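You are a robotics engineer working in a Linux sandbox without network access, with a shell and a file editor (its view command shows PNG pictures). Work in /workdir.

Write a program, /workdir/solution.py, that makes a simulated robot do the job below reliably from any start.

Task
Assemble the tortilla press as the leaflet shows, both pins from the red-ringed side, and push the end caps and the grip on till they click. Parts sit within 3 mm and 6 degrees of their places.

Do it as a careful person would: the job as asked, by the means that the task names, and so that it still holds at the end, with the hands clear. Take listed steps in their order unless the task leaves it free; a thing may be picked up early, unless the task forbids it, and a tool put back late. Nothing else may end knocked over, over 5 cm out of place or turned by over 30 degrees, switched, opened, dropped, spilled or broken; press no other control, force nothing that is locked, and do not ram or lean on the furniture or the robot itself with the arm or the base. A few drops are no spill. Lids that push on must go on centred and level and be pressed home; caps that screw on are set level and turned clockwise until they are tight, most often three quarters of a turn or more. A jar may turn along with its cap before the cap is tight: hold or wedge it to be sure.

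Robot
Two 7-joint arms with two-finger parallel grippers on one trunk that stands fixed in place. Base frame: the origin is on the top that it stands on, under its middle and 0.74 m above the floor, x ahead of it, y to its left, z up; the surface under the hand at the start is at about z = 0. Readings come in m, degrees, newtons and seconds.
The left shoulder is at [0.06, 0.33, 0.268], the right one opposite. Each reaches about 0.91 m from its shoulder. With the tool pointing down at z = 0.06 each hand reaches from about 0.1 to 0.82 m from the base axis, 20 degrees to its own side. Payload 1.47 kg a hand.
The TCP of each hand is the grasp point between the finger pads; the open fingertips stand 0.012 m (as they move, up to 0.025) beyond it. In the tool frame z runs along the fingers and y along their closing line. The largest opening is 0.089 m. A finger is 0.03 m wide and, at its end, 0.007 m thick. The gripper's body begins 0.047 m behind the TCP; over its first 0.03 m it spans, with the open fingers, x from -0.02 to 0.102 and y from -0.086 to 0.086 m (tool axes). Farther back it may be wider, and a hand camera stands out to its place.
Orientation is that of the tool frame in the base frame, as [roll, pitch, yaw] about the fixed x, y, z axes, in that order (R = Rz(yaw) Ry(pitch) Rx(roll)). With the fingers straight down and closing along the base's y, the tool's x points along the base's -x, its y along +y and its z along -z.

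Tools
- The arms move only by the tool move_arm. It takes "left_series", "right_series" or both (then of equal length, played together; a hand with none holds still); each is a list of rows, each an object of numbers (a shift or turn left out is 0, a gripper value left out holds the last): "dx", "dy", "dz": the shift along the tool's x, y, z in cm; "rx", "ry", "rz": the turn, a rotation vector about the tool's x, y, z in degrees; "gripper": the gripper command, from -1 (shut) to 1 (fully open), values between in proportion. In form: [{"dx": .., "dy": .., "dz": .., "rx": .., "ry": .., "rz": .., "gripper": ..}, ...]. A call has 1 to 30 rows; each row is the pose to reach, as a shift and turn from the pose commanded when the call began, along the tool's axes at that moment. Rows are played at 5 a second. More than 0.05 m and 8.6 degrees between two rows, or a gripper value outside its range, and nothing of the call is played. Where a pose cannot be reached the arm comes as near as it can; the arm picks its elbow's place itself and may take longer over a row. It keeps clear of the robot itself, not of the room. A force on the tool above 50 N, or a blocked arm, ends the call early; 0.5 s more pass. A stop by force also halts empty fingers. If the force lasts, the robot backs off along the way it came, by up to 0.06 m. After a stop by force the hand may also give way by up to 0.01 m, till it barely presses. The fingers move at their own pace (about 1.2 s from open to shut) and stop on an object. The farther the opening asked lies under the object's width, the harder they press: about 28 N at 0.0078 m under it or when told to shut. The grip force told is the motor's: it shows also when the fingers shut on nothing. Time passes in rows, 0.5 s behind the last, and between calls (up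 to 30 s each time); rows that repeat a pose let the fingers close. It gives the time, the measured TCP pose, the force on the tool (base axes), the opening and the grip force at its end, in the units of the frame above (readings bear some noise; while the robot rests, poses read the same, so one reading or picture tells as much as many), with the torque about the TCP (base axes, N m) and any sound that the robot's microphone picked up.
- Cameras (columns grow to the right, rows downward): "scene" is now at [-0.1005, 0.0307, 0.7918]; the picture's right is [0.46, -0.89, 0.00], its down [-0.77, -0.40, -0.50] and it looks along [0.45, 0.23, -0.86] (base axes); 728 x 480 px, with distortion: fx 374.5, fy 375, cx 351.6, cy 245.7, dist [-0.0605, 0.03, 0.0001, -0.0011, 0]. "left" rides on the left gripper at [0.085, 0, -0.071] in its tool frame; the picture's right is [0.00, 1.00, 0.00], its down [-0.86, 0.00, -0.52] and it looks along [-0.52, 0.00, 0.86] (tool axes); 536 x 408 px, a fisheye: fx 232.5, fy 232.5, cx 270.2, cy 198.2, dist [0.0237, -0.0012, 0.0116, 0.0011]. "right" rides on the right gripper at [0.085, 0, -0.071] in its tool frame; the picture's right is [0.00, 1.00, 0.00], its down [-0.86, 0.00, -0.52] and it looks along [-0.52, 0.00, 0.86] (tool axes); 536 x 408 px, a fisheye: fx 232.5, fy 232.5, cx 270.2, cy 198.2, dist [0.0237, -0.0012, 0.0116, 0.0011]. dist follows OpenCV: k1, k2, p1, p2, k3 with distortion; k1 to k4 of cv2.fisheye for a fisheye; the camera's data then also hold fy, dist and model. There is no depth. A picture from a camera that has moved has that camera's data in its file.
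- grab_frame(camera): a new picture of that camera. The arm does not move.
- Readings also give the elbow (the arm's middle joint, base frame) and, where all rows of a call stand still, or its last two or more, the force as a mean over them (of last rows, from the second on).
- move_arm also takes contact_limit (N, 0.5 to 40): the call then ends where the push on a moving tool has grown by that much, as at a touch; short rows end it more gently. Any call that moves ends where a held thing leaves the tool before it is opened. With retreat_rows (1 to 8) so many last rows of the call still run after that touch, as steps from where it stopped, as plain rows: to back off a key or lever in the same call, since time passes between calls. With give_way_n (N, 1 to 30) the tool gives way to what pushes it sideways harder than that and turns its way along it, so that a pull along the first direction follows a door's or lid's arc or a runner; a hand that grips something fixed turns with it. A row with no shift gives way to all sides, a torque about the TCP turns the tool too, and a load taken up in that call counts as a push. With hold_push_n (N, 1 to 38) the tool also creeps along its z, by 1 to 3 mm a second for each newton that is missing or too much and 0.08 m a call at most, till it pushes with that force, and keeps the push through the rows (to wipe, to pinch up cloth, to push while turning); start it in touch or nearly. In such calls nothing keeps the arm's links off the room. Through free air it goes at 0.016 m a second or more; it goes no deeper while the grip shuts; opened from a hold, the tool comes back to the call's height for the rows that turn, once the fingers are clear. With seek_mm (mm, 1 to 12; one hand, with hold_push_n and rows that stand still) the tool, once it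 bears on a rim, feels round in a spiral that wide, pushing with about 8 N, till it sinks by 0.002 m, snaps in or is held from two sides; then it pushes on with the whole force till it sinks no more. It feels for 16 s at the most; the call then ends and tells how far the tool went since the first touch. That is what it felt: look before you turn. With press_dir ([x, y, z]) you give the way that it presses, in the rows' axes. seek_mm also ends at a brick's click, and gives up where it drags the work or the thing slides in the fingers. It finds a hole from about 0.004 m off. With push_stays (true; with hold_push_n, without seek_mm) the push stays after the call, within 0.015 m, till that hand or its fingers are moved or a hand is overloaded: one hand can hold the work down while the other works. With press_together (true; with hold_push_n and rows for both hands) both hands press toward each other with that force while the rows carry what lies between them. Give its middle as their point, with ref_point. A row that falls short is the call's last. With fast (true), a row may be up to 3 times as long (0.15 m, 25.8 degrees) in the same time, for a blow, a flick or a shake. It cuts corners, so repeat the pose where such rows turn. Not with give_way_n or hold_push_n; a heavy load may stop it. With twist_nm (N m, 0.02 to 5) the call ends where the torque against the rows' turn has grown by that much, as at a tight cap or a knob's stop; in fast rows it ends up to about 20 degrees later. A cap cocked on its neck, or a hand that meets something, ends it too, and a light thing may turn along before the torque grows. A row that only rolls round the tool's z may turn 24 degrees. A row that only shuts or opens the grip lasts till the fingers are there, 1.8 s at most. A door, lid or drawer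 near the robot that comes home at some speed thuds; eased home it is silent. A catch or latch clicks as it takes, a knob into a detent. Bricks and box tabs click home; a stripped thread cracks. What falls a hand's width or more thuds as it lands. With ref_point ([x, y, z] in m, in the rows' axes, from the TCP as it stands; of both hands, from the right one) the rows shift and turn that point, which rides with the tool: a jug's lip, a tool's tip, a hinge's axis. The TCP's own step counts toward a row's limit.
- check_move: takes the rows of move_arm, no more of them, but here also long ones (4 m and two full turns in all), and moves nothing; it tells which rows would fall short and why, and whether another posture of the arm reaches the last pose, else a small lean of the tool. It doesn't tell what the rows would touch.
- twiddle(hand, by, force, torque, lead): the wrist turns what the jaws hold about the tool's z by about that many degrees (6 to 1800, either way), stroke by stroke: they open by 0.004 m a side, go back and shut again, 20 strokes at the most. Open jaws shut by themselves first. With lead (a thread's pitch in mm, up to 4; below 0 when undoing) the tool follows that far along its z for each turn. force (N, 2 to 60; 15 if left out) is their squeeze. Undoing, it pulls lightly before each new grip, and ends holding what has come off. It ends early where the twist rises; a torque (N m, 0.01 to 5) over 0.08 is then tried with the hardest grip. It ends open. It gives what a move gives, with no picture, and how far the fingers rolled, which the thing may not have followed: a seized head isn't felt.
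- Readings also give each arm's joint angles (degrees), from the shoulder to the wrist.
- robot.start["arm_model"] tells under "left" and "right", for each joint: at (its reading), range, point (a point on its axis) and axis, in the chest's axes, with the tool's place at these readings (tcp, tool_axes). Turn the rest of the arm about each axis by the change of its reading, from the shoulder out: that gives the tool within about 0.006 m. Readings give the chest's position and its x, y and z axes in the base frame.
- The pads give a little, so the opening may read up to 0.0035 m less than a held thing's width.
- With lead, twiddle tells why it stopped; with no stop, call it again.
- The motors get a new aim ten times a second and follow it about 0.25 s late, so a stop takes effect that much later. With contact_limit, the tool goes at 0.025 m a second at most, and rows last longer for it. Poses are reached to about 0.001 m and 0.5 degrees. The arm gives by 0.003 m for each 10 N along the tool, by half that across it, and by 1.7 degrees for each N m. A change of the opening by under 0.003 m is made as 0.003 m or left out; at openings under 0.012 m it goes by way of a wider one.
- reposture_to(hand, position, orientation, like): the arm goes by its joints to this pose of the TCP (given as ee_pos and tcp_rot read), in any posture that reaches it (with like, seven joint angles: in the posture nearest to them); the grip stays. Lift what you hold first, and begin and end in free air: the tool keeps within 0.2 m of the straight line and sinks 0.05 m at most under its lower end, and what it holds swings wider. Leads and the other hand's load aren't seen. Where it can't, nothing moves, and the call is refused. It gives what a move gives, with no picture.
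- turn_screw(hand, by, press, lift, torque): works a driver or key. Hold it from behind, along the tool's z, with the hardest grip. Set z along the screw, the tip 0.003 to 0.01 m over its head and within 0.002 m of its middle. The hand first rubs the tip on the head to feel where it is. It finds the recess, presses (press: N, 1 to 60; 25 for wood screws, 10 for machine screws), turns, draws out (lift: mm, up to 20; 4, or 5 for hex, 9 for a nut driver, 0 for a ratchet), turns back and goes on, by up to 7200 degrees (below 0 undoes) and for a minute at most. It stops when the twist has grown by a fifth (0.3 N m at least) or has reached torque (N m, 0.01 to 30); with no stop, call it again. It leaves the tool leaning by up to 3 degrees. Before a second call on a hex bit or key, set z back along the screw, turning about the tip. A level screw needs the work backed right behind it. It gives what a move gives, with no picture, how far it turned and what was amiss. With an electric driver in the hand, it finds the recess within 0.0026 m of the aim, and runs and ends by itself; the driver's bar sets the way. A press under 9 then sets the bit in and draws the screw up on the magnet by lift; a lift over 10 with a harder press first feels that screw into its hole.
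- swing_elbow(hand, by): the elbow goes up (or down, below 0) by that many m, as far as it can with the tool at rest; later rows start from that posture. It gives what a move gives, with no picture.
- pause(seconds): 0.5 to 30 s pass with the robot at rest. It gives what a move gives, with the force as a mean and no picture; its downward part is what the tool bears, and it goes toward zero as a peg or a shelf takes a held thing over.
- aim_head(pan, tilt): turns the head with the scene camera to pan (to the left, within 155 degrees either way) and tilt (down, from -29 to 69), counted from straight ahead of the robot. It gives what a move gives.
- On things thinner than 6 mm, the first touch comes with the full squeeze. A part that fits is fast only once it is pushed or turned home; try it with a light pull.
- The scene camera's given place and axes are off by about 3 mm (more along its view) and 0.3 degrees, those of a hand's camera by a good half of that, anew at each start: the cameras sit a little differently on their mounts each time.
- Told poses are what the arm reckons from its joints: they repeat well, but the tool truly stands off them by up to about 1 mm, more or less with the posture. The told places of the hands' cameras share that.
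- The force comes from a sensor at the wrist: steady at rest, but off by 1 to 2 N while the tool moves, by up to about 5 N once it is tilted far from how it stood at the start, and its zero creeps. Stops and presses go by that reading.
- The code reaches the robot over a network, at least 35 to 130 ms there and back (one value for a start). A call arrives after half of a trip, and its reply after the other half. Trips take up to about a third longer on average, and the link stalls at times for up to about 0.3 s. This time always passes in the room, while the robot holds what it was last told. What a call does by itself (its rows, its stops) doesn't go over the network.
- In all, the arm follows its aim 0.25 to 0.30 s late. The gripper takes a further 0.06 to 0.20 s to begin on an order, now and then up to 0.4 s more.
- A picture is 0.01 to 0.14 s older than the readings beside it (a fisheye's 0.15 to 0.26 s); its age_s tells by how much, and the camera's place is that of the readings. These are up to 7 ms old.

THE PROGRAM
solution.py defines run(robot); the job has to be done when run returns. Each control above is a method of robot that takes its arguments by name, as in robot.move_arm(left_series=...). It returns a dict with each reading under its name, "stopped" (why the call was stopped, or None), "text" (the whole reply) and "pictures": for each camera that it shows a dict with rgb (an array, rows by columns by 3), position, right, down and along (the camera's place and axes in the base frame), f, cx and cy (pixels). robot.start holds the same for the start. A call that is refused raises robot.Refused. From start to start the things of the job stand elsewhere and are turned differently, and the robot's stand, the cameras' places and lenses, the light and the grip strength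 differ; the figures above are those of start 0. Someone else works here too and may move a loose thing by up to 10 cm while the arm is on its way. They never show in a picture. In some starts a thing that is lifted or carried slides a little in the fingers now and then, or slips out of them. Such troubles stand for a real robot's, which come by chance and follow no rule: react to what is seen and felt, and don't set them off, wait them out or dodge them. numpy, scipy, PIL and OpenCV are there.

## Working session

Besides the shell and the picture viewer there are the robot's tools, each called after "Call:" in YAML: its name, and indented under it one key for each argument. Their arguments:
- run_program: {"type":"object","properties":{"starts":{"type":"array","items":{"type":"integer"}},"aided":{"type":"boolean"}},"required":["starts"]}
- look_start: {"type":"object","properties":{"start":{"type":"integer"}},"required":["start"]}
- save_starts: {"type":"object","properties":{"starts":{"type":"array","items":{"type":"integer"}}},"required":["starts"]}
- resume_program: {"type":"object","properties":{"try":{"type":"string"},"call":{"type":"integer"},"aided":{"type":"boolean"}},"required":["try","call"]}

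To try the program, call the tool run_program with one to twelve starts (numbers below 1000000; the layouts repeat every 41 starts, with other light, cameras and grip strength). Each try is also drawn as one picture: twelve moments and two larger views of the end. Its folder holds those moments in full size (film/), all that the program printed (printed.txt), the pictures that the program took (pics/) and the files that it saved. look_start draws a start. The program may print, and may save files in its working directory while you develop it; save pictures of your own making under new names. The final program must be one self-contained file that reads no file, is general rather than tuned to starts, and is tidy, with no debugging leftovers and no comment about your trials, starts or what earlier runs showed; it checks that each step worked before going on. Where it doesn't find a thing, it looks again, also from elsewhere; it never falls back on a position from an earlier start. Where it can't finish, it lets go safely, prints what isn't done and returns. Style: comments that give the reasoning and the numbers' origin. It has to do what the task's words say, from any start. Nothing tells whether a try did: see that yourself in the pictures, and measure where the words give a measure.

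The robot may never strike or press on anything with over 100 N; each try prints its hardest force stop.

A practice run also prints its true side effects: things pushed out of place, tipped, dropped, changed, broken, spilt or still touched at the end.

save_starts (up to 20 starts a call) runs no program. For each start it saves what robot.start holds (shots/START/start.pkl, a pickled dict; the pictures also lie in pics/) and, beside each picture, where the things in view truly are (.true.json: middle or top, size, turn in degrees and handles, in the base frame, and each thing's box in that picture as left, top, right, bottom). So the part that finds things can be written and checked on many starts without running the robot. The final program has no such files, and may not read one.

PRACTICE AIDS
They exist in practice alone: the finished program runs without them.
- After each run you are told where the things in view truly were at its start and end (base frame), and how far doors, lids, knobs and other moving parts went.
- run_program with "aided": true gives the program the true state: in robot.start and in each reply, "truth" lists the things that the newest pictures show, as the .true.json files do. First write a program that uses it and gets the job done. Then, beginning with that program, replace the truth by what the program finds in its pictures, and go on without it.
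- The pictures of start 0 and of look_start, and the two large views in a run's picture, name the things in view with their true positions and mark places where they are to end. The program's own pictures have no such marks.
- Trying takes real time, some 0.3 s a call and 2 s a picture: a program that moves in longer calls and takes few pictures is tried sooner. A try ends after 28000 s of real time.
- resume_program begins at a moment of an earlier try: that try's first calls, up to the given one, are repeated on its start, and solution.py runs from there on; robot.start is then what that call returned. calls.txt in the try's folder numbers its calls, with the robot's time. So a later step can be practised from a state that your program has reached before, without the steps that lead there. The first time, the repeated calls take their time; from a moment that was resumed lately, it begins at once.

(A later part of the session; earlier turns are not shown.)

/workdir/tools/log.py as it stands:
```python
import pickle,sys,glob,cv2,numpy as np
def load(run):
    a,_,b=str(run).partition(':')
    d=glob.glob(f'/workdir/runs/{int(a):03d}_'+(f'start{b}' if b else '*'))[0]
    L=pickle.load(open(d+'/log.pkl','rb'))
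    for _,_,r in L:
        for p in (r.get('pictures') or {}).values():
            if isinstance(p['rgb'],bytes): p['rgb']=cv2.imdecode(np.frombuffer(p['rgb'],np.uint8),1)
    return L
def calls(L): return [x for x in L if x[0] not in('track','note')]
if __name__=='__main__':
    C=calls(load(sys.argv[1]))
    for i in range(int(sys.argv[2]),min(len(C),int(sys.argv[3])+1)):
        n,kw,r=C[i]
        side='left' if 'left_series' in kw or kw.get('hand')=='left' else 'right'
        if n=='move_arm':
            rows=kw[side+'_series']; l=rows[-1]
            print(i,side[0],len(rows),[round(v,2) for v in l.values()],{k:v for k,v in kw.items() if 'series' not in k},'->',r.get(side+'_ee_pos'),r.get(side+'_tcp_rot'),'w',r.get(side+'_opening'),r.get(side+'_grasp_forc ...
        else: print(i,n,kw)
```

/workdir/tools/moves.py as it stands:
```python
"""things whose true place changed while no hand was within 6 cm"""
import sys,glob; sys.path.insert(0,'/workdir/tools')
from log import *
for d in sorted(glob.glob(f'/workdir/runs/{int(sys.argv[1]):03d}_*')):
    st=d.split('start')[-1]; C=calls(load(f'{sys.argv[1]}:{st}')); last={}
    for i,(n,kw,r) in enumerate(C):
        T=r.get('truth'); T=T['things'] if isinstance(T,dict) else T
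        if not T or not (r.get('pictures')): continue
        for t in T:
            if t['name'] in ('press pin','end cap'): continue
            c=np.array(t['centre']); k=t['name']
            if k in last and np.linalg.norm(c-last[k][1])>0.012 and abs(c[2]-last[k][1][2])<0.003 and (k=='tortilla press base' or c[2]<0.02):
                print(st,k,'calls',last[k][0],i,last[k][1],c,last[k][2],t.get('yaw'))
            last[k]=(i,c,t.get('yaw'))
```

Call:
run_program:
  starts: [1,2,3,4,6,7,8,9]
  aided: true

```text
start 1: the program ran to its end; ended at 673 s after 442 calls; force stops 0; side effects: none; picture: runs/018_start1/film.png
truly, at the start (base frame, m): tortilla press base middle [0.396, -0.132, 0.036], turned -43.0 degrees; press liner middle [0.529, -0.263, 0.011], turned -135.0 degrees; pressing plate middle [0.168, -0.044, 0.013], turned -42.0 degrees; press lever middle [0.146, 0.127, 0.008], turned -50.0 degrees; press pin middle [0.631, -0.353, 0.02], turned 30.0 degrees; press pin middle [0.683, -0.323, 0.02], turned -150.0 degrees; lever grip middle [0.053, 0.19, 0.011], turned -27.0 degrees; end cap middle [0.414, -0.424, 0.01], turned -79.0 degrees; end cap middle [0.614, -0.477, 0.01], turned -32.0 degrees; leaflet middle [0.573, 0.087, 0.133], turned -42.0 degrees; pin rest middle [0.654, -0.332, 0.011], turned -60.0 degrees
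truly, at the end (base frame, m): tortilla press base middle [0.39, -0.12, 0.036], turned -35.0 degrees; press liner middle [0.403, -0.129, 0.035], turned -36.0 degrees; pressing plate middle [0.378, -0.137, 0.041], turned -36.0 degrees; press lever middle [0.39, -0.119, 0.062], turned -35.0 degrees; press pin middle [0.324, -0.215, 0.038], turned 55.0 degrees; press pin middle [0.457, -0.027, 0.062], turned -125.0 degrees; lever grip middle [0.333, -0.199, 0.062], turned -35.0 degrees; end cap middle [0.43, -0.008, 0.062], turned -125.0 degrees; end cap middle [0.297, -0.195, 0.038], turned 55.0 degrees; leaflet middle [0.573, 0.087, 0.133], turned -42.0 degrees; pin rest middle [0.652, -0.334, 0.011], turned -59.0 degrees
The liner may have shifted
The plate may have shifted
The grip may have shifted
The pin may have shifted
The pin may have shifted
The cap may have shifted
The cap may have shifted
pin didn't go through x3; grip couldn't be taken up x2
END calls=442 t=672.8 cpu=41

start 2: the program ran to its end; ended at 329 s after 197 calls; force stops 0; side effects: none; picture: runs/018_start2/film.png
truly, at the start (base frame, m): tortilla press base middle [0.376, -0.168, 0.036], turned -89.0 degrees; press liner middle [0.369, -0.363, 0.011], turned 177.0 degrees; pressing plate middle [0.434, 0.072, 0.013], turned -98.0 degrees; press lever middle [0.506, 0.208, 0.008], turned -92.0 degrees; press pin middle [0.425, -0.505, 0.02], turned -34.0 degrees; press pin middle [0.473, -0.538, 0.02], turned 146.0 degrees; lever grip middle [0.322, 0.216, 0.011], turned -75.0 degrees; end cap middle [0.205, -0.358, 0.01], turned -59.0 degrees; end cap middle [0.221, -0.502, 0.01], turned -80.0 degrees; pin rest middle [0.453, -0.516, 0.011], turned -124.0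 degrees; leaflet middle [0.664, -0.151, 0.133], turned -91.0 degrees
truly, at the end (base frame, m): tortilla press base middle [0.381, -0.169, 0.036], turned -89.0 degrees; press liner middle [0.381, -0.185, 0.035], turned -89.0 degrees; pressing plate middle [0.361, -0.171, 0.041], turned -90.0 degrees; press lever middle [0.383, -0.169, 0.062], turned -89.0 degrees; press pin middle [0.496, -0.169, 0.062], turned -1.0 degrees; press pin middle [0.266, -0.172, 0.039], turned -179.0 degrees; lever grip middle [0.284, -0.17, 0.062], turned -89.0 degrees; end cap middle [0.265, -0.138, 0.039], turned -180.0 degrees; end cap middle [0.496, -0.136, 0.062], turned -175.0 degrees; leaflet middle [0.662, -0.232, 0.133], turned -85.0 degrees; pin rest middle [0.452, -0.516, 0.011], turned -124.0 degrees
truly, parts that move: stove front left knob turns from 180 (shut) to 0 (open) degrees: 180 at the start, 180 to 180 on the way, 180 at the end

END calls=197 t=328.7 cpu=18

start 3: the program ran to its end; ended at 624 s after 339 calls; force stops 0; side effects: none; picture: runs/018_start3/film.png
truly, at the start (base frame, m): tortilla press base middle [0.308, -0.265, 0.036], turned -91.0 degrees; press liner middle [0.306, -0.454, 0.011], turned 180.0 degrees; pressing plate middle [0.245, -0.045, 0.013], turned 78.0 degrees; press lever middle [0.244, 0.103, 0.008], turned -82.0 degrees; press pin middle [0.321, -0.622, 0.02], turned 12.0 degrees; press pin middle [0.379, -0.61, 0.02], turned -168.0 degrees; lever grip middle [0.387, 0.162, 0.011], turned -98.0 degrees; end cap middle [0.171, -0.605, 0.01], turned -88.0 degrees; end cap middle [0.112, -0.623, 0.01], turned -107.0 degrees; stove front left knob middle [0.086, -0.985, 0.117], turned to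 180.0 degrees (shut 180.0, open 0.0); leaflet middle [0.566, -0.113, 0.133], turned -90.0 degrees; pin rest middle [0.349, -0.61, 0.011], turned -78.0 degrees
truly, at the end (base frame, m): tortilla press base middle [0.307, -0.147, 0.036], turned -136.0 degrees; press liner middle [0.294, -0.16, 0.035], turned -135.0 degrees; pressing plate middle [0.293, -0.133, 0.041], turned -136.0 degrees; press lever middle [0.307, -0.148, 0.062], turned -136.0 degrees; press pin middle [0.386, -0.231, 0.076], turned -47.0 degrees; press pin middle [0.225, -0.066, 0.038], turned 134.0 degrees; lever grip middle [0.387, 0.162, 0.011], turned -98.0 degrees; end cap middle [0.25, -0.042, 0.038], turned 134.0 degrees; end cap middle [0.112, -0.623, 0.01], turned -107.0 degrees; pin rest middle [0.349, -0.61, 0.011], turned -78.0 degrees; leaflet middle [0.566, -0.113, 0.133], turned -90.0 degrees
truly, parts that move: stove front left knob turns from 180 (shut) to 0 (open) degrees: 180 at the start, 180 to 180 on the way, 180 at the end
Not done: pin the lever, cap the lever's pin, clic
pin isn't quite in its place x1; pin is nowhere to be seen x7
END calls=339 t=624.0 cpu=52

start 4: the program ran to its end; ended at 206 s after 115 calls; force stops 0; side effects: none; picture: runs/018_start4/film.png
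truly, at the start (base frame, m): tortilla press base middle [0.269, 0.233, 0.036], turned -88.0 degrees; press liner middle [0.289, 0.04, 0.011], turned -180.0 degrees; pressing plate middle [0.235, 0.46, 0.013], turned -79.0 degrees; press lever middle [0.331, 0.606, 0.008], turned -95.0 degrees; press pin middle [0.326, -0.155, 0.02], turned 3.0 degrees; press pin middle [0.384, -0.152, 0.02], turned -177.0 degrees; lever grip middle [0.292, 0.709, 0.011], turned -107.0 degrees; end cap middle [0.294, -0.083, 0.01], turned -111.0 degrees; end cap middle [0.23, -0.15, 0.01], turned -91.0 degrees; leaflet middle [0.555, 0.183, 0.133], turned -88.0 degrees; pin rest middle [0.355, -0.147, 0.011], turned -87.0 degrees
truly, at the end (base frame, m): tortilla press base middle [0.27, 0.154, 0.036], turned -58.0 degrees; press liner middle [0.278, 0.14, 0.035], turned -58.0 degrees; pressing plate middle [0.255, 0.142, 0.041], turned -59.0 degrees; press lever middle [0.331, 0.606, 0.008], turned -95.0 degrees; press pin middle [0.325, -0.155, 0.02], turned 3.0 degrees; press pin middle [0.261, 0.013, 0.008], turned -126.0 degrees; lever grip middle [0.292, 0.709, 0.011], turned -107.0 degrees; end cap middle [0.294, -0.083, 0.01], turned -111.0 degrees; end cap middle [0.23, -0.15, 0.01], turned -91.0 degrees; leaflet middle [0.555, 0.183, 0.133], turned -88.0 degrees; pin rest middle [0.354, -0.147, 0.011], turned -87.0 degrees
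truly, parts that move: stove front left knob turns from 180 (shut) to 0 (open) degrees: 180 at the start, 180 to 180 on the way, 180 at the end
Not done: pin the plate, cap the plate's pin, clic
fingers met something on their way down to plate x1; pin didn't stay on press x1; no hand can take pin to its place x6
END calls=115 t=205.9 cpu=20

start 6: the program ran to its end; ended at 409 s after 235 calls; force stops 0; side effects: none; picture: runs/018_start6/film.png
truly, at the start (base frame, m): tortilla press base middle [0.276, -0.256, 0.036], turned -89.0 degrees; press liner middle [0.263, -0.457, 0.011], turned 175.0 degrees; pressing plate middle [0.208, -0.042, 0.013], turned 180.0 degrees; press lever middle [0.302, 0.101, 0.008], turned -93.0 degrees; press pin middle [0.318, -0.599, 0.02], turned -5.0 degrees; press pin middle [0.377, -0.604, 0.02], turned 175.0 degrees; lever grip middle [0.396, 0.185, 0.011], turned -64.0 degrees; end cap middle [0.235, -0.576, 0.01], turned -85.0 degrees; end cap middle [0.088, -0.576, 0.01], turned -122.0 degrees; leaflet middle [0.553, -0.217, 0.133], turned -96.0 degrees; stove front left knob middle [0.086, -0.985, 0.117], turned to 180.0 degrees (shut 180.0, open 0.0)
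truly, at the end (base frame, m): tortilla press base middle [0.312, -0.061, 0.036], turned -15.0 degrees; press liner middle [0.327, -0.067, 0.035], turned -16.0 degrees; pressing plate middle [0.307, -0.08, 0.041], turned -15.0 degrees; press lever middle [0.312, -0.06, 0.062], turned -15.0 degrees; press pin middle [0.284, -0.173, 0.038], turned 75.0 degrees; press pin middle [0.343, 0.049, 0.062], turned -105.0 degrees; lever grip middle [0.286, -0.155, 0.062], turned -15.0 degrees; end cap middle [0.31, 0.058, 0.062], turned 75.0 degrees; end cap middle [0.251, -0.164, 0.038], turned -105.0 degrees; leaflet middle [0.553, -0.217, 0.133], turned -96.0 degrees
truly, parts that move: stove front left knob turns from 180 (shut) to 0 (open) degrees: 180 at the start, 180 to 180 on the way, 180 at the end
plate stopped above its seat x1
END calls=235 t=409.4 cpu=28

start 7: the program ran to its end; ended at 496 s after 286 calls; force stops 0; side effects: none; picture: runs/018_start7/film.png
truly, at the start (base frame, m): tortilla press base middle [0.296, 0.242, 0.036], turned -92.0 degrees; press liner middle [0.26, 0.046, 0.011], turned -179.0 degrees; pressing plate middle [0.346, 0.467, 0.013], turned -101.0 degrees; press lever middle [0.339, 0.609, 0.008], turned -94.0 degrees; press pin middle [0.326, -0.123, 0.02], turned -23.0 degrees; press pin middle [0.38, -0.146, 0.02], turned 157.0 degrees; lever grip middle [0.164, 0.553, 0.011], turned -103.0 degrees; end cap middle [0.11, -0.022, 0.01], turned -53.0 degrees; end cap middle [0.198, -0.13, 0.01], turned -54.0 degrees; leaflet middle [0.584, 0.25, 0.133], turned -90.0 degrees; pin rest middle [0.356, -0.128, 0.011], turned -113.0 degrees
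truly, at the end (base frame, m): tortilla press base middle [0.277, 0.141, 0.036], turned -79.0 degrees; press liner middle [0.28, 0.125, 0.035], turned -80.0 degrees; pressing plate middle [0.258, 0.137, 0.041], turned -79.0 degrees; press lever middle [0.279, 0.139, 0.062], turned -79.0 degrees; press pin middle [0.391, 0.161, 0.062], turned 11.0 degrees; press pin middle [0.165, 0.118, 0.038], turned -169.0 degrees; lever grip middle [0.182, 0.12, 0.062], turned -79.0 degrees; end cap middle [0.158, 0.151, 0.038], turned -169.0 degrees; end cap middle [0.384, 0.194, 0.062], turned -169.0 degrees; pin rest middle [0.355, -0.128, 0.011], turned -113.0 degrees; leaflet middle [0.584, 0.25, 0.133], turned -90.0 degrees
truly, parts that move: stove front left knob turns from 180 (shut) to 0 (open) degrees: 180 at the start, 180 to 180 on the way, 180 at the end
fingers met something on their way down to plate x1; base is nowhere to be seen x1; fingers didn't close on cap x1; left hand didn't get where it should x1; fingers met something on their way down to grip x1
END calls=286 t=496.4 cpu=38

start 8: the program ran to its end; ended at 496 s after 289 calls; force stops 0; side effects: none; picture: runs/018_start8/film.png
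truly, at the start (base frame, m): tortilla press base middle [0.404, -0.164, 0.036], turned -94.0 degrees; press liner middle [0.325, -0.366, 0.011], turned 177.0 degrees; pressing plate middle [0.431, 0.057, 0.013], turned -79.0 degrees; press lever middle [0.306, 0.213, 0.008], turned -97.0 degrees; press pin middle [0.465, -0.552, 0.02], turned 8.0 degrees; press pin middle [0.523, -0.544, 0.02], turned -172.0 degrees; lever grip middle [0.398, 0.275, 0.011], turned -67.0 degrees; end cap middle [0.185, -0.436, 0.01], turned -72.0 degrees; end cap middle [0.38, -0.568, 0.01], turned -110.0 degrees; pin rest middle [0.493, -0.541, 0.011], turned -82.0 degrees; leaflet middle [0.67, -0.129, 0.133], turned -88.0 degrees
truly, at the end (base frame, m): tortilla press base middle [0.408, -0.161, 0.036], turned -92.0 degrees; press liner middle [0.408, -0.177, 0.035], turned -93.0 degrees; pressing plate middle [0.388, -0.161, 0.041], turned -93.0 degrees; press lever middle [0.41, -0.161, 0.062], turned -92.0 degrees; press pin middle [0.523, -0.167, 0.062], turned -2.0 degrees; press pin middle [0.293, -0.158, 0.038], turned 178.0 degrees; lever grip middle [0.311, -0.157, 0.062], turned -92.0 degrees; end cap middle [0.294, -0.125, 0.038], turned 178.0 degrees; end cap middle [0.524, -0.133, 0.062], turned -2.0 degrees; leaflet middle [0.67, -0.129, 0.133], turned -88.0 degrees; pin rest middle [0.493, -0.539, 0.011], turned -83.0 degrees
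truly, parts that move: stove front left knob turns from 180 (shut) to 0 (open) degrees: 180 at the start, 180 to 180 on the way, 180 at the end
fingers met something on their way down to lever x1; pin doesn't sit in fingers as it should x4
END calls=289 t=496.3 cpu=32

start 9: the program ran to its end; ended at 450 s after 264 calls; force stops 0; side effects: none; picture: runs/018_start9/film.png
truly, at the start (base frame, m): tortilla press base middle [0.278, -0.253, 0.036], turned -84.0 degrees; press liner middle [0.324, -0.471, 0.011], turned -180.0 degrees; pressing plate middle [0.189, -0.036, 0.013], turned -90.0 degrees; press lever middle [0.275, 0.12, 0.008], turned -93.0 degrees; press pin middle [0.399, -0.649, 0.02], turned 22.0 degrees; press pin middle [0.453, -0.627, 0.02], turned -158.0 degrees; lever grip middle [0.251, 0.183, 0.011], turned -59.0 degrees; end cap middle [0.173, -0.602, 0.01], turned -69.0 degrees; end cap middle [0.238, -0.659, 0.01], turned -103.0 degrees; leaflet middle [0.549, -0.241, 0.133], turned -94.0 degrees; stove front left knob middle [0.086, -0.985, 0.117], turned to 180.0 degrees (shut 180.0, open 0.0)
truly, at the end (base frame, m): tortilla press base middle [0.319, -0.023, 0.036], turned -78.0 degrees; press liner middle [0.322, -0.04, 0.035], turned -77.0 degrees; pressing plate middle [0.3, -0.028, 0.041], turned -78.0 degrees; press lever middle [0.321, -0.023, 0.062], turned -78.0 degrees; press pin middle [0.207, -0.049, 0.039], turned 12.0 degrees; press pin middle [0.432, 0.0, 0.061], turned -168.0 degrees; lever grip middle [0.224, -0.044, 0.062], turned 102.0 degrees; end cap middle [0.425, 0.033, 0.061], turned -168.0 degrees; end cap middle [0.2, -0.016, 0.039], turned 13.0 degrees; leaflet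 middle [0.552, -0.17, 0.133], turned -96.0 degrees
truly, parts that move: stove front left knob turns from 180 (shut) to 0 (open) degrees: 180 at the start, 180 to 180 on the way, 180 at the end
plate stopped above its seat x2
END calls=264 t=450.2 cpu=30
```

```bash
cd /workdir && export OMP_NUM_THREADS=1 OPENBLAS_NUM_THREADS=1 && python3 tools/moves.py 018 2>&1 | tail -30; grep -n "pick pin" runs/018_start3/trace.txt; awk '/pick pin/{c++} c>=2' runs/018_start3/trace.txt | head -32 | cut -c1-170
```

```text
3 tortilla press base calls 44 54 [ 0.308 -0.265  0.036] [ 0.307 -0.147  0.036] -91.0 -136.0
4 tortilla press base calls 46 57 [0.269 0.233 0.036] [0.27  0.154 0.036] -88.0 -58.0
6 tortilla press base calls 51 60 [ 0.276 -0.256  0.036] [ 0.312 -0.063  0.036] -89.0 -15.0
7 tortilla press base calls 74 84 [0.296 0.242 0.036] [0.278 0.165 0.036] -92.0 -100.0
7 tortilla press base calls 86 95 [0.278 0.165 0.036] [0.273 0.14  0.036] -100.0 -78.0
8 press lever calls 100 105 [0.306 0.213 0.008] [0.237 0.251 0.008] -97.0 -97.0
9 tortilla press base calls 71 81 [ 0.278 -0.253  0.036] [ 0.315 -0.024  0.036] -84.0 -78.0
9 press lever calls 71 81 [0.275 0.12  0.008] [0.286 0.161 0.008] -93.0 -100.0
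9 lever grip calls 71 81 [0.251 0.183 0.011] [0.235 0.22  0.012] -59.0 118.0
59:#72 t=149.9 pick pin right lean 12 at (383.5 -630.8 19.5 | 0.0 0.0 -82.0)
122:#142 t=280.9 pick pin right lean 0 at (324.3 -643.1 19.5 | 0.0 0.0 -81.4)
142:#161 t=318.1 pick pin right lean 0 at (366.3 -250.0 62.4 | 0.0 0.0 -136.6)
150:#181 t=348.1 pick pin right lean 0 at (366.3 -250.0 62.4 | 0.0 0.0 -136.6)
158:#200 t=381.6 pick pin right lean 0 at (366.3 -250.0 62.4 | 0.0 0.0 -136.6)
166:#219 t=414.7 pick pin right lean 0 at (366.3 -250.0 62.4 | 0.0 0.0 -136.6)
174:#237 t=446.6 pick pin right lean 0 at (366.3 -250.0 62.4 | 0.0 0.0 -136.6)
182:#254 t=476.6 pick pin right lean 0 at (366.3 -250.0 62.4 | 0.0 0.0 -136.6)
196:#283 t=530.2 pick pin right lean 24 at (349.4 -270.5 10.0 | 0.0 -6.6 -125.2)
#142 t=280.9 pick pin right lean 0 at (324.3 -643.1 19.5 | 0.0 0.0 -81.4)
   #145 track pin True 0.88/0.89 n=53 d=(-1.0 0.4 0.0 | 0.0 0.0 2.6)
   #146 t=293.9 r lim=6 F=[0.5, -0.4, 1.0] w=0.0336 
#149 t=297.6 present right
   #152 track pin held True 0.60/0.62/0.63/0.64/0.42 n=87 d=(0.7 -0.3 -2.2 | -0.0 -7.4 1.3)
   #152 track base True 0.74/0.74 n=145 d=(-1.6 -0.4 -0.0 | 0.0 0.0 0.2)
   #153 t=306.6 r lim=5 F=[0.1, -0.6, 0.7] w=0.0192 
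   #154 track pin held True 0.61/0.58/0.60/0.63/0.44 n=94 d=(-0.3 -0.1 -14.5 | -0.0 -0.5 -0.3)
   #154 track base True 0.76/0.76 n=163 d=(0.1 -0.1 0.0 | 0.0 0.0 -0.1)
   #155 t=308.8 r lim=5 F=[0.5, -0.5, 0.2] w=0.0192 
   #156 track pin held True 0.69/0.69/0.68/0.68/0.47 n=115 d=(-0.1 -0.0 0.0 | -0.0 -0.0 -0.1)
   #156 track base True 0.79/0.78 n=172 d=(-0.1 0.3 0.0 | 0.0 0.0 0.0)
   #157 t=310.7 r lim=5 F=[0.5, -0.5, 0.3] w=0.0192 
   #158 t=315.4 r lim=5 F=[-0.4, -0.9, 0.6] w=0.0192 TOUCH
   short by 0.7
   #161 track base True 0.77/0.77 n=233 d=(0.1 -0.5 0.0 | 0.0 0.0 0.1)
   #161 track pin True 0.46/0.63 n=53 d=(7.3 0.7 0.6 | 0.0 0.0 -1.0)
   seated pin False (7.3 0.7 0.6 | 0.0 0.0 -1.0)
Mishap: the pin isn't quite in its place
#161 t=318.1 recover 
#161 t=318.1 pick pin right lean 0 at (366.3 -250.0 62.4 | 0.0 0.0 -136.6)
   #163 track pin False 0.54/0.54 n=57 d=(0.0 0.0 0.0 | 0.0 0.0 0.0)
#163 t=319.5 find pin
   #163 search pin MISSING
   #165 search pin MISSING
   #181 search pin MISSING
Mishap: the pin is nowhere to be seen
#181 t=348.1 recover 
#181 t=348.1 pick pin right lean 0 at (366.3 -250.0 62.4 | 0.0 0.0 -136.6)
   #183 track pin False 0.55/0.55 n=58 d=(0.0 0.0 0.0 | 0.0 0.0 0.0)
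#183 t=354.2 find pin
   #183 search pin MISSING
```

```bash
cd /workdir && export OMP_NUM_THREADS=1 OPENBLAS_NUM_THREADS=1 && cat tools/held.py; python3 tools/held.py 018 2.5 2>&1 | tail -50 | cut -c1-200
```

```text
"""held.py RUN: estimate vs truth for held things"""
import sys,glob; sys.path.insert(0,'/workdir/tools')
from show import *
NAME={'pin':'press pin','cap':'end cap','grip':'lever grip','lever':'press lever','plate':'pressing plate','liner':'press liner','base':'tortilla press base'}
CEN={'pin':(-21.5,0,0),'cap':(-9,0,0),'grip':(-37.4,0,0),'lever':(0,-113,0),'plate':(0,-20,13),'liner':(16.5,0,11),'base':(0,0,36)}
def truth_of(r,name,near):
    T=r.get('truth'); T=T['things'] if isinstance(T,dict) else T
    c=[t for t in T or [] if t['name']==NAME[name]]
    return min(c,key=lambda t:np.linalg.norm(np.array(t['centre'])-near)) if c else None
if __name__=='__main__':
  for d in sorted(glob.glob(f'/workdir/runs/{int(sys.argv[1]):03d}_*')):
    st=d.split('start')[-1]; L=load(f'{sys.argv[1]}:{st}'); C=calls(L); last=None
    for x in L:
        if x[0]=='track' and x[1]['held']:
            t=x[1]; n=t['name']; c=np.array(CEN[n])*MM
            tr=truth_of(C[t['n']][2],n,apply(t['after'],c))
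            if tr is None: continue
            e0,e1=[(np.array(tr['centre'])-apply(t[k],c))@t[k][:3,:3]*1000 for k in ('before','after')]
            if np.abs(np.r_[e0,e1]).max()>float(sys.argv[2]) or tr['tilt'] not in (0,90):
                pitch=Rotation.from_matrix(t['after'][:3,:3]).as_euler('xyz',True)
                print(st,t['n'],n,t['ok'],np.round(t['scores'],2),'true-before',e0.round(1),'true-after',e1.round(1),'tilt',tr['tilt'],'est',pitch[:2].round(1))
6 217 grip True [0.98 0.99] true-before [-0.1 -0.2 -0.7] true-after [ 0.  -0.2 -0.6] tilt 89 est [-0.1 -0.1]
6 224 grip True [0.99 0.99] true-before [ 0.2 -0.2  0.4] true-after [ 0.3 -0.2  0.5] tilt 88 est [0.3 0.5]
7 152 cap True [1. 1.] true-before [ 1.5 -0.1  0.5] true-after [ 1.6 -0.   0.5] tilt 87 est [ 0.1 -0. ]
7 154 cap True [0.98 0.99] true-before [ 1.4 -0.2  0. ] true-after [ 1.4 -0.2  0.2] tilt 87 est [ 0.1 -0. ]
7 202 pin True [0.82 0.83] true-before [ 1.5 -0.2  0.2] true-after [ 1.5 -0.2  0.1] tilt 92 est [-0.   0.1]
7 222 cap True [0.92 0.98] true-before [ 1.5 -0.5 -0.2] true-after [ 2.2 -0.5  1.1] tilt 88 est [-0.2  0.3]
7 224 cap True [0.98 0.99] true-before [ 2.1 -0.   0.9] true-after [ 2.2 -0.   1. ] tilt 89 est [ 0.  -0.1]
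7 266 grip True [0.95 0.97] true-before [ 0.1 -1.1 -0.3] true-after [ 0.4 -0.9 -0.2] tilt 89 est [-0.1  0.1]
7 268 grip True [0.97 0.99] true-before [-0.2 -0.6  0.1] true-after [ 0.1 -0.6  0.2] tilt 89 est [-0. -0.]
7 275 grip True [0.98 0.99] true-before [-0.1 -0.6  0.3] true-after [ 0.1 -0.6  0.4] tilt 88 est [0.1 0.7]
8 80 cap True [0.99 0.99] true-before [ 0.7 -0.2  0.1] true-after [ 0.7 -0.2 -0. ] tilt 86 est [0.  0.2]
8 82 cap True [1. 1.] true-before [ 1.  -0.6  0.5] true-after [ 1.  -0.6  0.5] tilt 87 est [ 0.3 -0.1]
8 135 pin True [0.57 0.71 0.65 0.54 0.52] true-before [-5.6 -0.4 13.6] true-after [-5.8  1.   9.9] tilt 83 est [-0.  -0.3]
8 137 pin True [0.65 0.64 0.64 0.63 0.42] true-before [-6.1  0.8  9.4] true-after [-6.   0.9  9.5] tilt 83 est [-0.1 -0.4]
8 141 pin False [0.58 0.62 0.62 0.49 0.4 ] true-before [-3.8  0.7 16.4] true-after [-3.8  0.7 16.4] tilt 71 est [-0.1  0. ]
8 144 pin True [0.51 0.57 0.53 0.67 0.39] true-before [-4.6  0.8 16.4] true-after [-4.5  1.7 24.3] tilt 72 est [ 0.3 -0.2]
8 146 pin True [0.64 0.53 0.65 0.46 0.4 ] true-before [-4.5  2.5 24.7] true-after [-4.4  2.5 24.7] tilt 71 est [-0.1  0.1]
8 150 pin True [0.66 0.52 0.66 0.47 0.41] true-before [-4.6  2.1 25. ] true-after [-4.6  2.1 25. ] tilt 72 est [ 0.2 -0.2]
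8 152 pin True [0.62 0.55 0.64 0.51 0.4 ] true-before [-3.3  2.  24.9] true-after [-3.3  2.  24.9] tilt 69 est [-0.3  2.3]
8 156 pin True [0.63 0.6  0.63 0.52 0.39] true-before [-3.6  2.  24.4] true-after [-3.6  2.  24.4] tilt 69 est [0.  2.7]
8 158 pin True [0.67 0.46 0.67 0.5  0.42] true-before [-3.8  2.1 24.9] true-after [-3.8  2.2 24.9] tilt 74 est [ 0.3 -2.9]
8 162 pin True [0.65 0.54 0.65 0.5  0.38] true-before [-4.2  1.6 24.5] true-after [-4.1  1.7 24.6] tilt 74 est [-0.1 -2.3]
8 164 pin False [0.59 0.54 0.6  0.45 0.39] true-before [-3.6  2.5 24.1] true-after [-3.6  2.5 24.1] tilt 66 est [-0.  5.]
8 167 pin True [0.52 0.51 0.54 0.33 0.42] true-before [-3.6  2.6 25. ] true-after [-8.3  1.3  9.6] tilt 78 est [ 1.  14.8]
8 178 pin True [0.68 0.7  0.69 0.65 0.56] true-before [-5.1 -0.2 12.5] true-after [-5.2  0.6 12.2] tilt 84 est [-0.3 -0. ]
8 180 pin True [0.66 0.69 0.69 0.66 0.52] true-before [-6.5  1.1 12.5] true-after [-6.5  1.2 12.4] tilt 84 est [ 0.5 -0. ]
8 184 pin True [0.57 0.64 0.63 0.54 0.46] true-before [-5.9  1.1 14.9] true-after [-4.6  1.3 10.5] tilt 80 est [-0.3 -0.2]
8 186 pin True [0.65 0.67 0.67 0.61 0.52] true-before [-3.9  0.9  9.9] true-after [-3.8  1.   9.8] tilt 77 est [0.2 2.5]
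8 190 pin True [0.39 0.43 0.53 0.39 0.48] true-before [-1.   0.9 17.6] true-after [-5.8  1.   8.2] tilt 64 est [ 0.4 17.7]
8 192 pin True [0.62 0.54 0.64 0.52 0.59] true-before [-6.5  1.1  8.2] true-after [-6.6  1.1  8. ] tilt 84 est [-0.4 -2.6]
8 196 pin False [0.2  0.18 0.19 0.12 0.35] true-before [-4.1  0.7 16. ] true-after [-4.1  0.7 16. ] tilt 71 est [ 0.1 -2.6]
8 199 pin False [0.21 0.24 0.22 0.2  0.34] true-before [-4.   0.4 16.2] true-after [-4.   0.4 16.2] tilt 69 est [ 0.  -0.5]
8 201 pin False [0.37 0.36 0.36 0.43 0.32] true-before [-4.4  1.  15.6] true-after [-4.4  1.  15.6] tilt 75 est [-0.  -6.4]
8 218 pin True [0.72 0.71 0.71 0.67 0.53] true-before [-0.3 -0.  -0.6] true-after [-0.3 -0.3 -0.4] tilt 91 est [-0.2 -0.5]
8 237 cap True [0.98 1.  ] true-before [-0.6  0.3  0.1] true-after [-0.3  0.3 -0.4] tilt 86 est [-0.1  0.1]
8 239 cap True [0.99 1.  ] true-before [0.4 0.1 0.6] true-after [0.5 0.1 0.6] tilt 86 est [-0.1  0.1]
8 267 grip True [0.96 0.99] true-before [-0.5  0.5  0.5] true-after [ 0.   0.6 -0.1] tilt 89 est [ 0.1 -0.3]
8 269 grip True [0.99 1.  ] true-before [ 0.   0.1 -0.8] true-after [ 0.2  0.2 -0.8] tilt 89 est [-0.2 -0.2]
8 271 grip True [0.99 1.  ] true-before [-0.4  0.6 -0.7] true-after [-0.3  0.6 -0.7] tilt 88 est [0.1 0.8]
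8 278 grip True [0.99 1.  ] true-before [-0.3  0.6 -0.7] true-after [-0.3  0.5 -0.7] tilt 88 est [0.1 0.8]
9 37 plate True [0.89 0.89] true-before [-0.2 -1.8 -0.5] true-after [-0.  -1.6  0.7] tilt 1 est [ 0.5 -0.3]
9 44 plate True [0.88 0.92] true-before [ 0.  -0.5  1.4] true-after [-0.2  0.1  1.3] tilt 5 est [-2.6  0.1]
9 46 plate True [0.91 0.91] true-before [-0.9 -0.6  1.6] true-after [-1.  -0.8  1.3] tilt 2 est [-0.6  0. ]
9 51 plate True [0.92 0.94] true-before [-0.3 -0.1  1.3] true-after [-0.3 -0.   1.5] tilt 4 est [-1.5 -0.2]
9 64 plate True [0.91 0.91] true-before [-0.4 -1.2  0.6] true-after [-0.4 -1.1  0.7] tilt 1 est [ 0.  -0.3]
9 108 pin True [0.92 0.96] true-before [-0.4  0.9  1.2] true-after [-0.4  0.9  0.8] tilt 89 est [-0.1  0.7]
9 128 cap True [1. 1.] true-before [0.3 0.7 0. ] true-after [0.1 0.7 0.7] tilt 86 est [0.2 0.1]
9 130 cap True [1. 1.] true-before [0.5 0.4 1. ] true-after [0.5 0.4 1.1] tilt 87 est [-0.2 -0.1]
9 210 cap True [0.99 1.  ] true-before [0.  0.7 0.3] true-after [0.1 0.7 0.3] tilt 87 est [0.1 0.1]
9 212 cap True [0.99 1.  ] true-before [ 0.2  0.2 -0.2] true-after [ 0.3  0.2 -0.2] tilt 87 est [0.1 0.1]
```

```bash
cd /workdir && export OMP_NUM_THREADS=1 OPENBLAS_NUM_THREADS=1 && cat tools/show.py | head -60; grep -n "" runs/018_start8/trace.txt | awk '/pick lever/{c=1} c' | head -48 | cut -c1-170
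```

```text
"""show.py RUN[:start] focusname zoom n n ... : overlay of the tracked things at these calls"""
import sys,glob; sys.path.insert(0,'/workdir/tools')
from log import *
for f in sorted(glob.glob('/workdir/src/*.py')): exec(open(f).read())
SH={k.name:k.shape for k in (BASES,LINERS,PLATES,LEVERS,PINS,CAPS,GRIPS)}
def panel(L,n,focus,half,size=420,draw=True,at=None):
    C=calls(L); data=list(C[n][2]['pictures'].values())[-1]
    tr=[x[1] for x in L if x[0]=='track' and x[1]['n']==n]
    pic=Picture(data,tr[0]['frame'] if tr else None)
    f=[t for t in tr if t['name']==focus]
    c=pic.project(apply(f[-1]['after'],at if at is not None else (SH[focus].low+SH[focus].high)/2)) if f else np.array([pic.width/2,pic.height/2])
    if not f: half=max(half,204)
    z=size/(2*half); M=np.array([[z,0,-z*(c[0]-half)],[0,z,-z*(c[1]-half)]])
    im=cv2.warpAffine(pic.rgb,M,(size,size),flags=cv2.INTER_CUBIC)
    for t in tr if draw else []:
        e=Edges(pic,SH[t['name']],t['after'],2)
        for u in e.pixels@M[:,:2].T+M[:,2]: cv2.circle(im,(int(round(u[0])),int(round(u[1]))),1,(0,255,0) if t['name']==focus else (0,160,255),-1)
    cv2.putText(im,str(n),(5,18),0,0.6,(255,255,0),2)
    return im
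if __name__=='__main__':
    L=load(sys.argv[1]); ims=[panel(L,int(n.strip('r')),sys.argv[2],float(sys.argv[3]),draw='r' not in n) for n in sys.argv[4:]]
    while len(ims)%3 and len(ims)>3: ims.append(0*ims[0])
    cv2.imwrite('/tmp/show.png',np.vstack([np.hstack(ims[i:i+3]) for i in range(0,len(ims),3)])[...,::-1])
82:#98 t=175.3 pick lever left lean 0 at (418.1 198.7 8.0 | 0.0 0.0 -96.7)
83:   #100 track lever True 0.91/0.91 n=179 d=(-0.7 1.2 0.0 | 0.0 0.0 -0.0)
84:   #101 t=183.8 l lim=6 F=[-0.8, -0.1, 0.9] w=0.0255 TOUCH
85:Mishap: the fingers met something on their way down to the lever
86:#101 t=183.8 recover 
87:#103 t=186.8 inspect lever
88:   #105 search lever(351.7 237.1 8.0 | 0.0 0.0 -96.8)
89:   #107 search lever(128.1 264.3 8.0 | 0.0 0.0 83.5)
90:#107 t=190.4 pick lever right lean 0 at (352.5 238.7 8.0 | 0.0 0.0 -96.5)
91:   #110 track lever True 0.93/0.93 n=175 d=(1.2 -1.4 0.0 | 0.0 0.0 -0.3)
92:   #111 t=200.7 r lim=6 F=[0.3, 0.0, 0.1] w=0.0255 
93:#114 t=204.2 present right
94:   #116 track lever held True 0.72/0.76 n=117 d=(-0.1 -0.3 0.9 | 0.4 -0.0 0.0)
95:   #116 track base True 0.82/0.81 n=197 d=(0.1 -0.2 0.1 | 0.0 0.0 0.1)
96:   #117 t=209.8 r lim=5 F=[0.1, -0.2, -1.0] w=0.0121 
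97:   #118 track lever held True 0.69/0.72 n=117 d=(-0.1 -0.2 0.4 | 0.2 -0.0 0.1)
98:   #118 track base True 0.81/0.81 n=203 d=(0.2 0.3 0.0 | 0.0 0.0 -0.1)
99:   #119 t=211.2 r lim=5 F=[0.1, 0.0, -1.0] w=0.0121 
100:   #120 t=213.8 r lim=4 F=[0.2, -0.2, 0.3] w=0.0121 TOUCH
101:   lowered to -0.7
102:   #123 track base True 0.80/0.80 n=237 d=(0.1 -0.0 -0.1 | 0.0 0.0 -0.0)
103:   #123 track lever True 0.86/0.86 n=169 d=(-0.9 1.3 -0.3 | 0.0 0.0 0.0)
104:   seated lever True (-0.9 1.3 -0.3 | 0.0 0.0 0.0)
105:   seated lever True (-0.9 1.3 -0.3 | 0.0 0.0 0.0)
106:#123 t=216.5 inspect pin
107:   #125 search pin(467.5 -574.0 10.0 | -0.0 -6.6 -83.2)
108:#125 t=220.2 pick pin right lean 0 at (467.5 -574.0 10.0 | -0.0 -6.6 -83.2)
109:   #127 track pin True 0.62/0.88 n=36 d=(6.7 -0.7 -0.8 | 0.1 -0.0 1.0)
110:   #129 track pin True 0.88/0.89 n=37 d=(-0.7 0.4 0.1 | -0.0 -0.0 -0.2)
111:   #130 t=228.2 r lim=6 F=[0.2, -0.3, 0.1] w=0.0337 
112:#133 t=231.7 present right
113:   #135 track pin held True 0.57/0.71/0.65/0.54/0.52 n=85 d=(0.3 -0.9 3.8 | -0.0 -0.3 1.0)
114:   #135 track base True 0.81/0.81 n=136 d=(0.4 -0.4 -0.0 | 0.0 0.0 0.1)
115:   #136 t=237.7 r lim=5 F=[0.0, -0.2, -0.3] w=0.0187 
116:   #137 track pin held True 0.65/0.64/0.64/0.63/0.42 n=82 d=(-0.0 -0.1 -0.0 | -0.0 -0.1 0.1)
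117:   #137 track base True 0.82/0.82 n=120 d=(0.0 0.1 -0.0 | 0.0 0.0 -0.1)
118:   #138 t=239.4 r lim=5 F=[0.1, -0.2, -0.4] w=0.0187 
119:   #139 t=243.4 r lim=5 F=[-0.1, -0.2, 1.0] w=0.0187 TOUCH
120:   short by 10.6
121:   #140 t=247.2 r lim=10 F=[0.1, -0.1, -0.5] w=0.0187 
122:   #141 track pin held False 0.58/0.62/0.62/0.49/0.40 n=84 d=(0.0 0.0 0.0 | 0.0 0.0 0.0)
123:Mishap: the pin doesn't sit in the fingers as it should
124:#141 t=247.2 recover 
125:   seated lever True (-0.9 1.3 -0.3 | 0.0 0.0 0.0)
126:#142 t=249.0 present right
127:   #144 track pin held True 0.51/0.57/0.53/0.67/0.39 n=84 d=(-0.1 -0.5 -8.0 | 0.0 0.1 0.9)
128:   #144 track base True 0.83/0.83 n=139 d=(0.3 -0.2 0.0 | 0.0 0.0 0.1)
129:   #145 t=252.8 r lim=5 F=[0.1, -0.3, -0.4] w=0.0187 
```

```bash
cd /workdir && export OMP_NUM_THREADS=1 OPENBLAS_NUM_THREADS=1 && python3 tools/show.py 18:3 pin 90 145 152 154 156 156r 161 && python3 tools/held.py 018 2.5 | grep "^3 .* pin" | cut -c1-170
```

```text
3 82 pin True [0.86 0.94] true-before [ 2.6 -0.  -0.3] true-after [ 1.5 -0.1 -1.2] tilt 90 est [-0.1  2.1]
3 84 pin True [0.93 0.93] true-before [ 1.8  0.2 -0.6] true-after [ 1.7  0.2 -0.5] tilt 92 est [-0. -0.]
3 152 pin True [0.6  0.62 0.63 0.64 0.42] true-before [ 0.9 -0.  -0.5] true-after [0.6 0.8 4.4] tilt 90 est [-0.1 -7.3]
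3 154 pin True [0.61 0.58 0.6  0.63 0.44] true-before [0.8 1.  4.9] true-after [ 1.3  1.  19.6] tilt 83 est [-0.1 -0.7]
3 156 pin True [0.69 0.69 0.68 0.68 0.47] true-before [ 1.2  0.5 19.4] true-after [ 1.3  0.5 19.4] tilt 82 est [-0.1  0.4]
```

View /tmp/show.png

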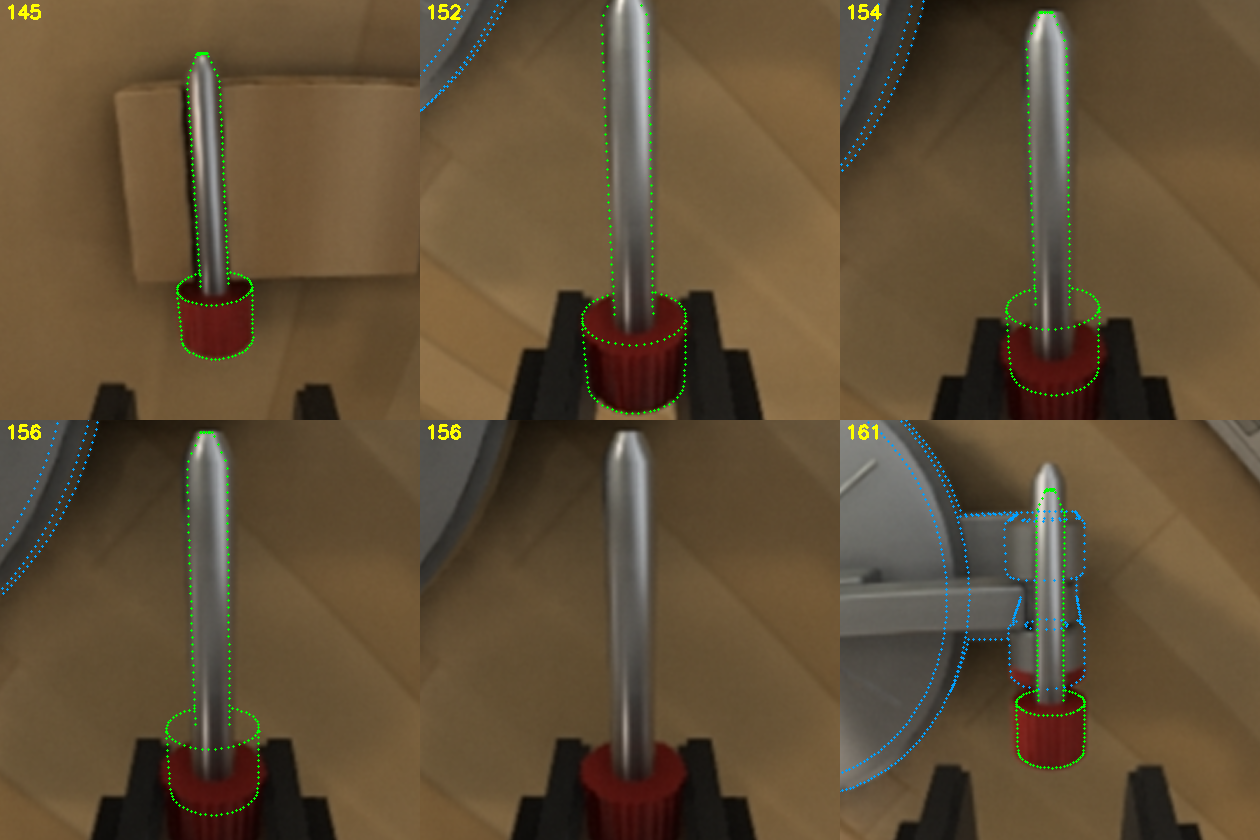

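```bash
cd /workdir && export OMP_NUM_THREADS=1 OPENBLAS_NUM_THREADS=1 && cat tools/log.py | head -40; python3 tools/log.py 18:8 99 103 | cut -c1-330; grep -B4 "met something" runs/018_start[47]/trace.txt | cut -c1-170
```

```text
import pickle,sys,glob,cv2,numpy as np
def load(run):
    a,_,b=str(run).partition(':')
    d=glob.glob(f'/workdir/runs/{int(a):03d}_'+(f'start{b}' if b else '*'))[0]
    L=pickle.load(open(d+'/log.pkl','rb'))
    for _,_,r in L:
        for p in (r.get('pictures') or {}).values():
            if isinstance(p['rgb'],bytes): p['rgb']=cv2.imdecode(np.frombuffer(p['rgb'],np.uint8),1)
    return L
def calls(L): return [x for x in L if x[0] not in('track','note')]
if __name__=='__main__':
    C=calls(load(sys.argv[1]))
    for i in range(int(sys.argv[2]),min(len(C),int(sys.argv[3])+1)):
        n,kw,r=C[i]
        side='left' if 'left_series' in kw or kw.get('hand')=='left' else 'right'
        if n=='move_arm':
            rows=kw[side+'_series']; l=rows[-1]
            print(i,side[0],len(rows),[round(v,2) for v in l.values()],{k:v for k,v in kw.items() if 'series' not in k},'->',r.get(side+'_ee_pos'),r.get(side+'_tcp_rot'),'w',r.get(side+'_opening'),r.get(side+'_grasp_force'),'F',r.get(side+'_wrist_force'),r.get('time_s'),(r.get('stopped') or '')[:60],r.get('heard') or '', r.get(side+'_joint angles') if len(sys.argv)>4 else '')
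        else: print(i,n,kw)
99 l 21 [-2.39, -1.16, 7.95, 0.32, 0.24, -143.66, -0.42] {} -> [0.3384, 0.2081, 0.0776] [179.8, -0.1, -6.3] w 0.0255 0.1 F [-0.3, 0.0, -0.4] 180.7   
100 grab_frame {'camera': 'left'}
101 l 12 [0.04, -0.13, 4.96, 0.23, -0.24, 0.39] {'contact_limit': 6} -> [0.3391, 0.2093, 0.0332] [-179.7, 0.3, -6.9] w 0.0255 0.0 F [-0.8, -0.1, 0.9] 183.8 stopped in row 12 (left hand): the force on the tool changed  
102 l 6 [-0.05, -0.05, -8.68, 0.0, 0.0, 0.0] {} -> [0.3385, 0.2095, 0.1196] [-179.9, 0.2, -6.9] w 0.0255 0.1 F [-0.3, -0.1, -0.2] 185.6   
103 r 3 [0.0, 0.0, -2.59, 0.0, 0.0, 0.0] {} -> [0.2893, -0.1531, 0.1208] [179.8, 0.0, -4.5] w 0.0889 0.0 F [0.3, 0.0, -0.1] 186.8   
runs/018_start4/trace.txt-#57 t=122.6 recover 
runs/018_start4/trace.txt-#57 t=122.6 pick plate left lean 0 at (269.4 152.7 26.9 | 0.0 0.0 -58.3)
runs/018_start4/trace.txt-   #59 track plate True 0.71/0.71 n=350 d=(-0.1 -1.4 0.0 | 0.0 0.0 0.1)
runs/018_start4/trace.txt-   #60 t=131.5 l lim=6 F=[-0.6, 0.7, 1.7] w=0.0296 TOUCH
runs/018_start4/trace.txt:Mishap: the fingers met something on their way down to the plate
--
runs/018_start7/trace.txt-   seated liner True (-0.1 1.0 -0.4 | 0.0 0.0 -0.2)
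runs/018_start7/trace.txt-#25 t=43.2 pick plate left lean 0 at (365.1 464.9 0.0 | 0.0 0.0 -100.8)
runs/018_start7/trace.txt-   #27 track plate True 0.92/0.92 n=333 d=(-0.3 0.9 0.0 | 0.0 0.0 0.2)
runs/018_start7/trace.txt-   #28 t=50.3 l lim=6 F=[-0.2, -0.4, 1.0] w=0.0304 TOUCH
runs/018_start7/trace.txt:Mishap: the fingers met something on their way down to the plate
--
runs/018_start7/trace.txt-#247 t=435.3 pick grip left lean 0 at (200.7 544.9 11.0 | 0.0 0.0 -13.2)
runs/018_start7/trace.txt-   swing {'hand': 'left', 'by': 0.3431949807286857} [-175.1, 105.1, 104.7, 164.4, -80.1, 108.7, -24.6]
runs/018_start7/trace.txt-   #250 track grip True 1.00/1.00 n=88 d=(0.1 0.5 0.0 | 0.0 0.0 0.1)
runs/018_start7/trace.txt-   #251 t=439.5 l lim=6 F=[-0.4, -0.1, -0.2] w=0.0365 left hand out of reach, approached as far as the arm can=row 7 (row 7: joint 1, 2 at its e
runs/018_start7/trace.txt:Mishap: the fingers met something on their way down to the grip
```

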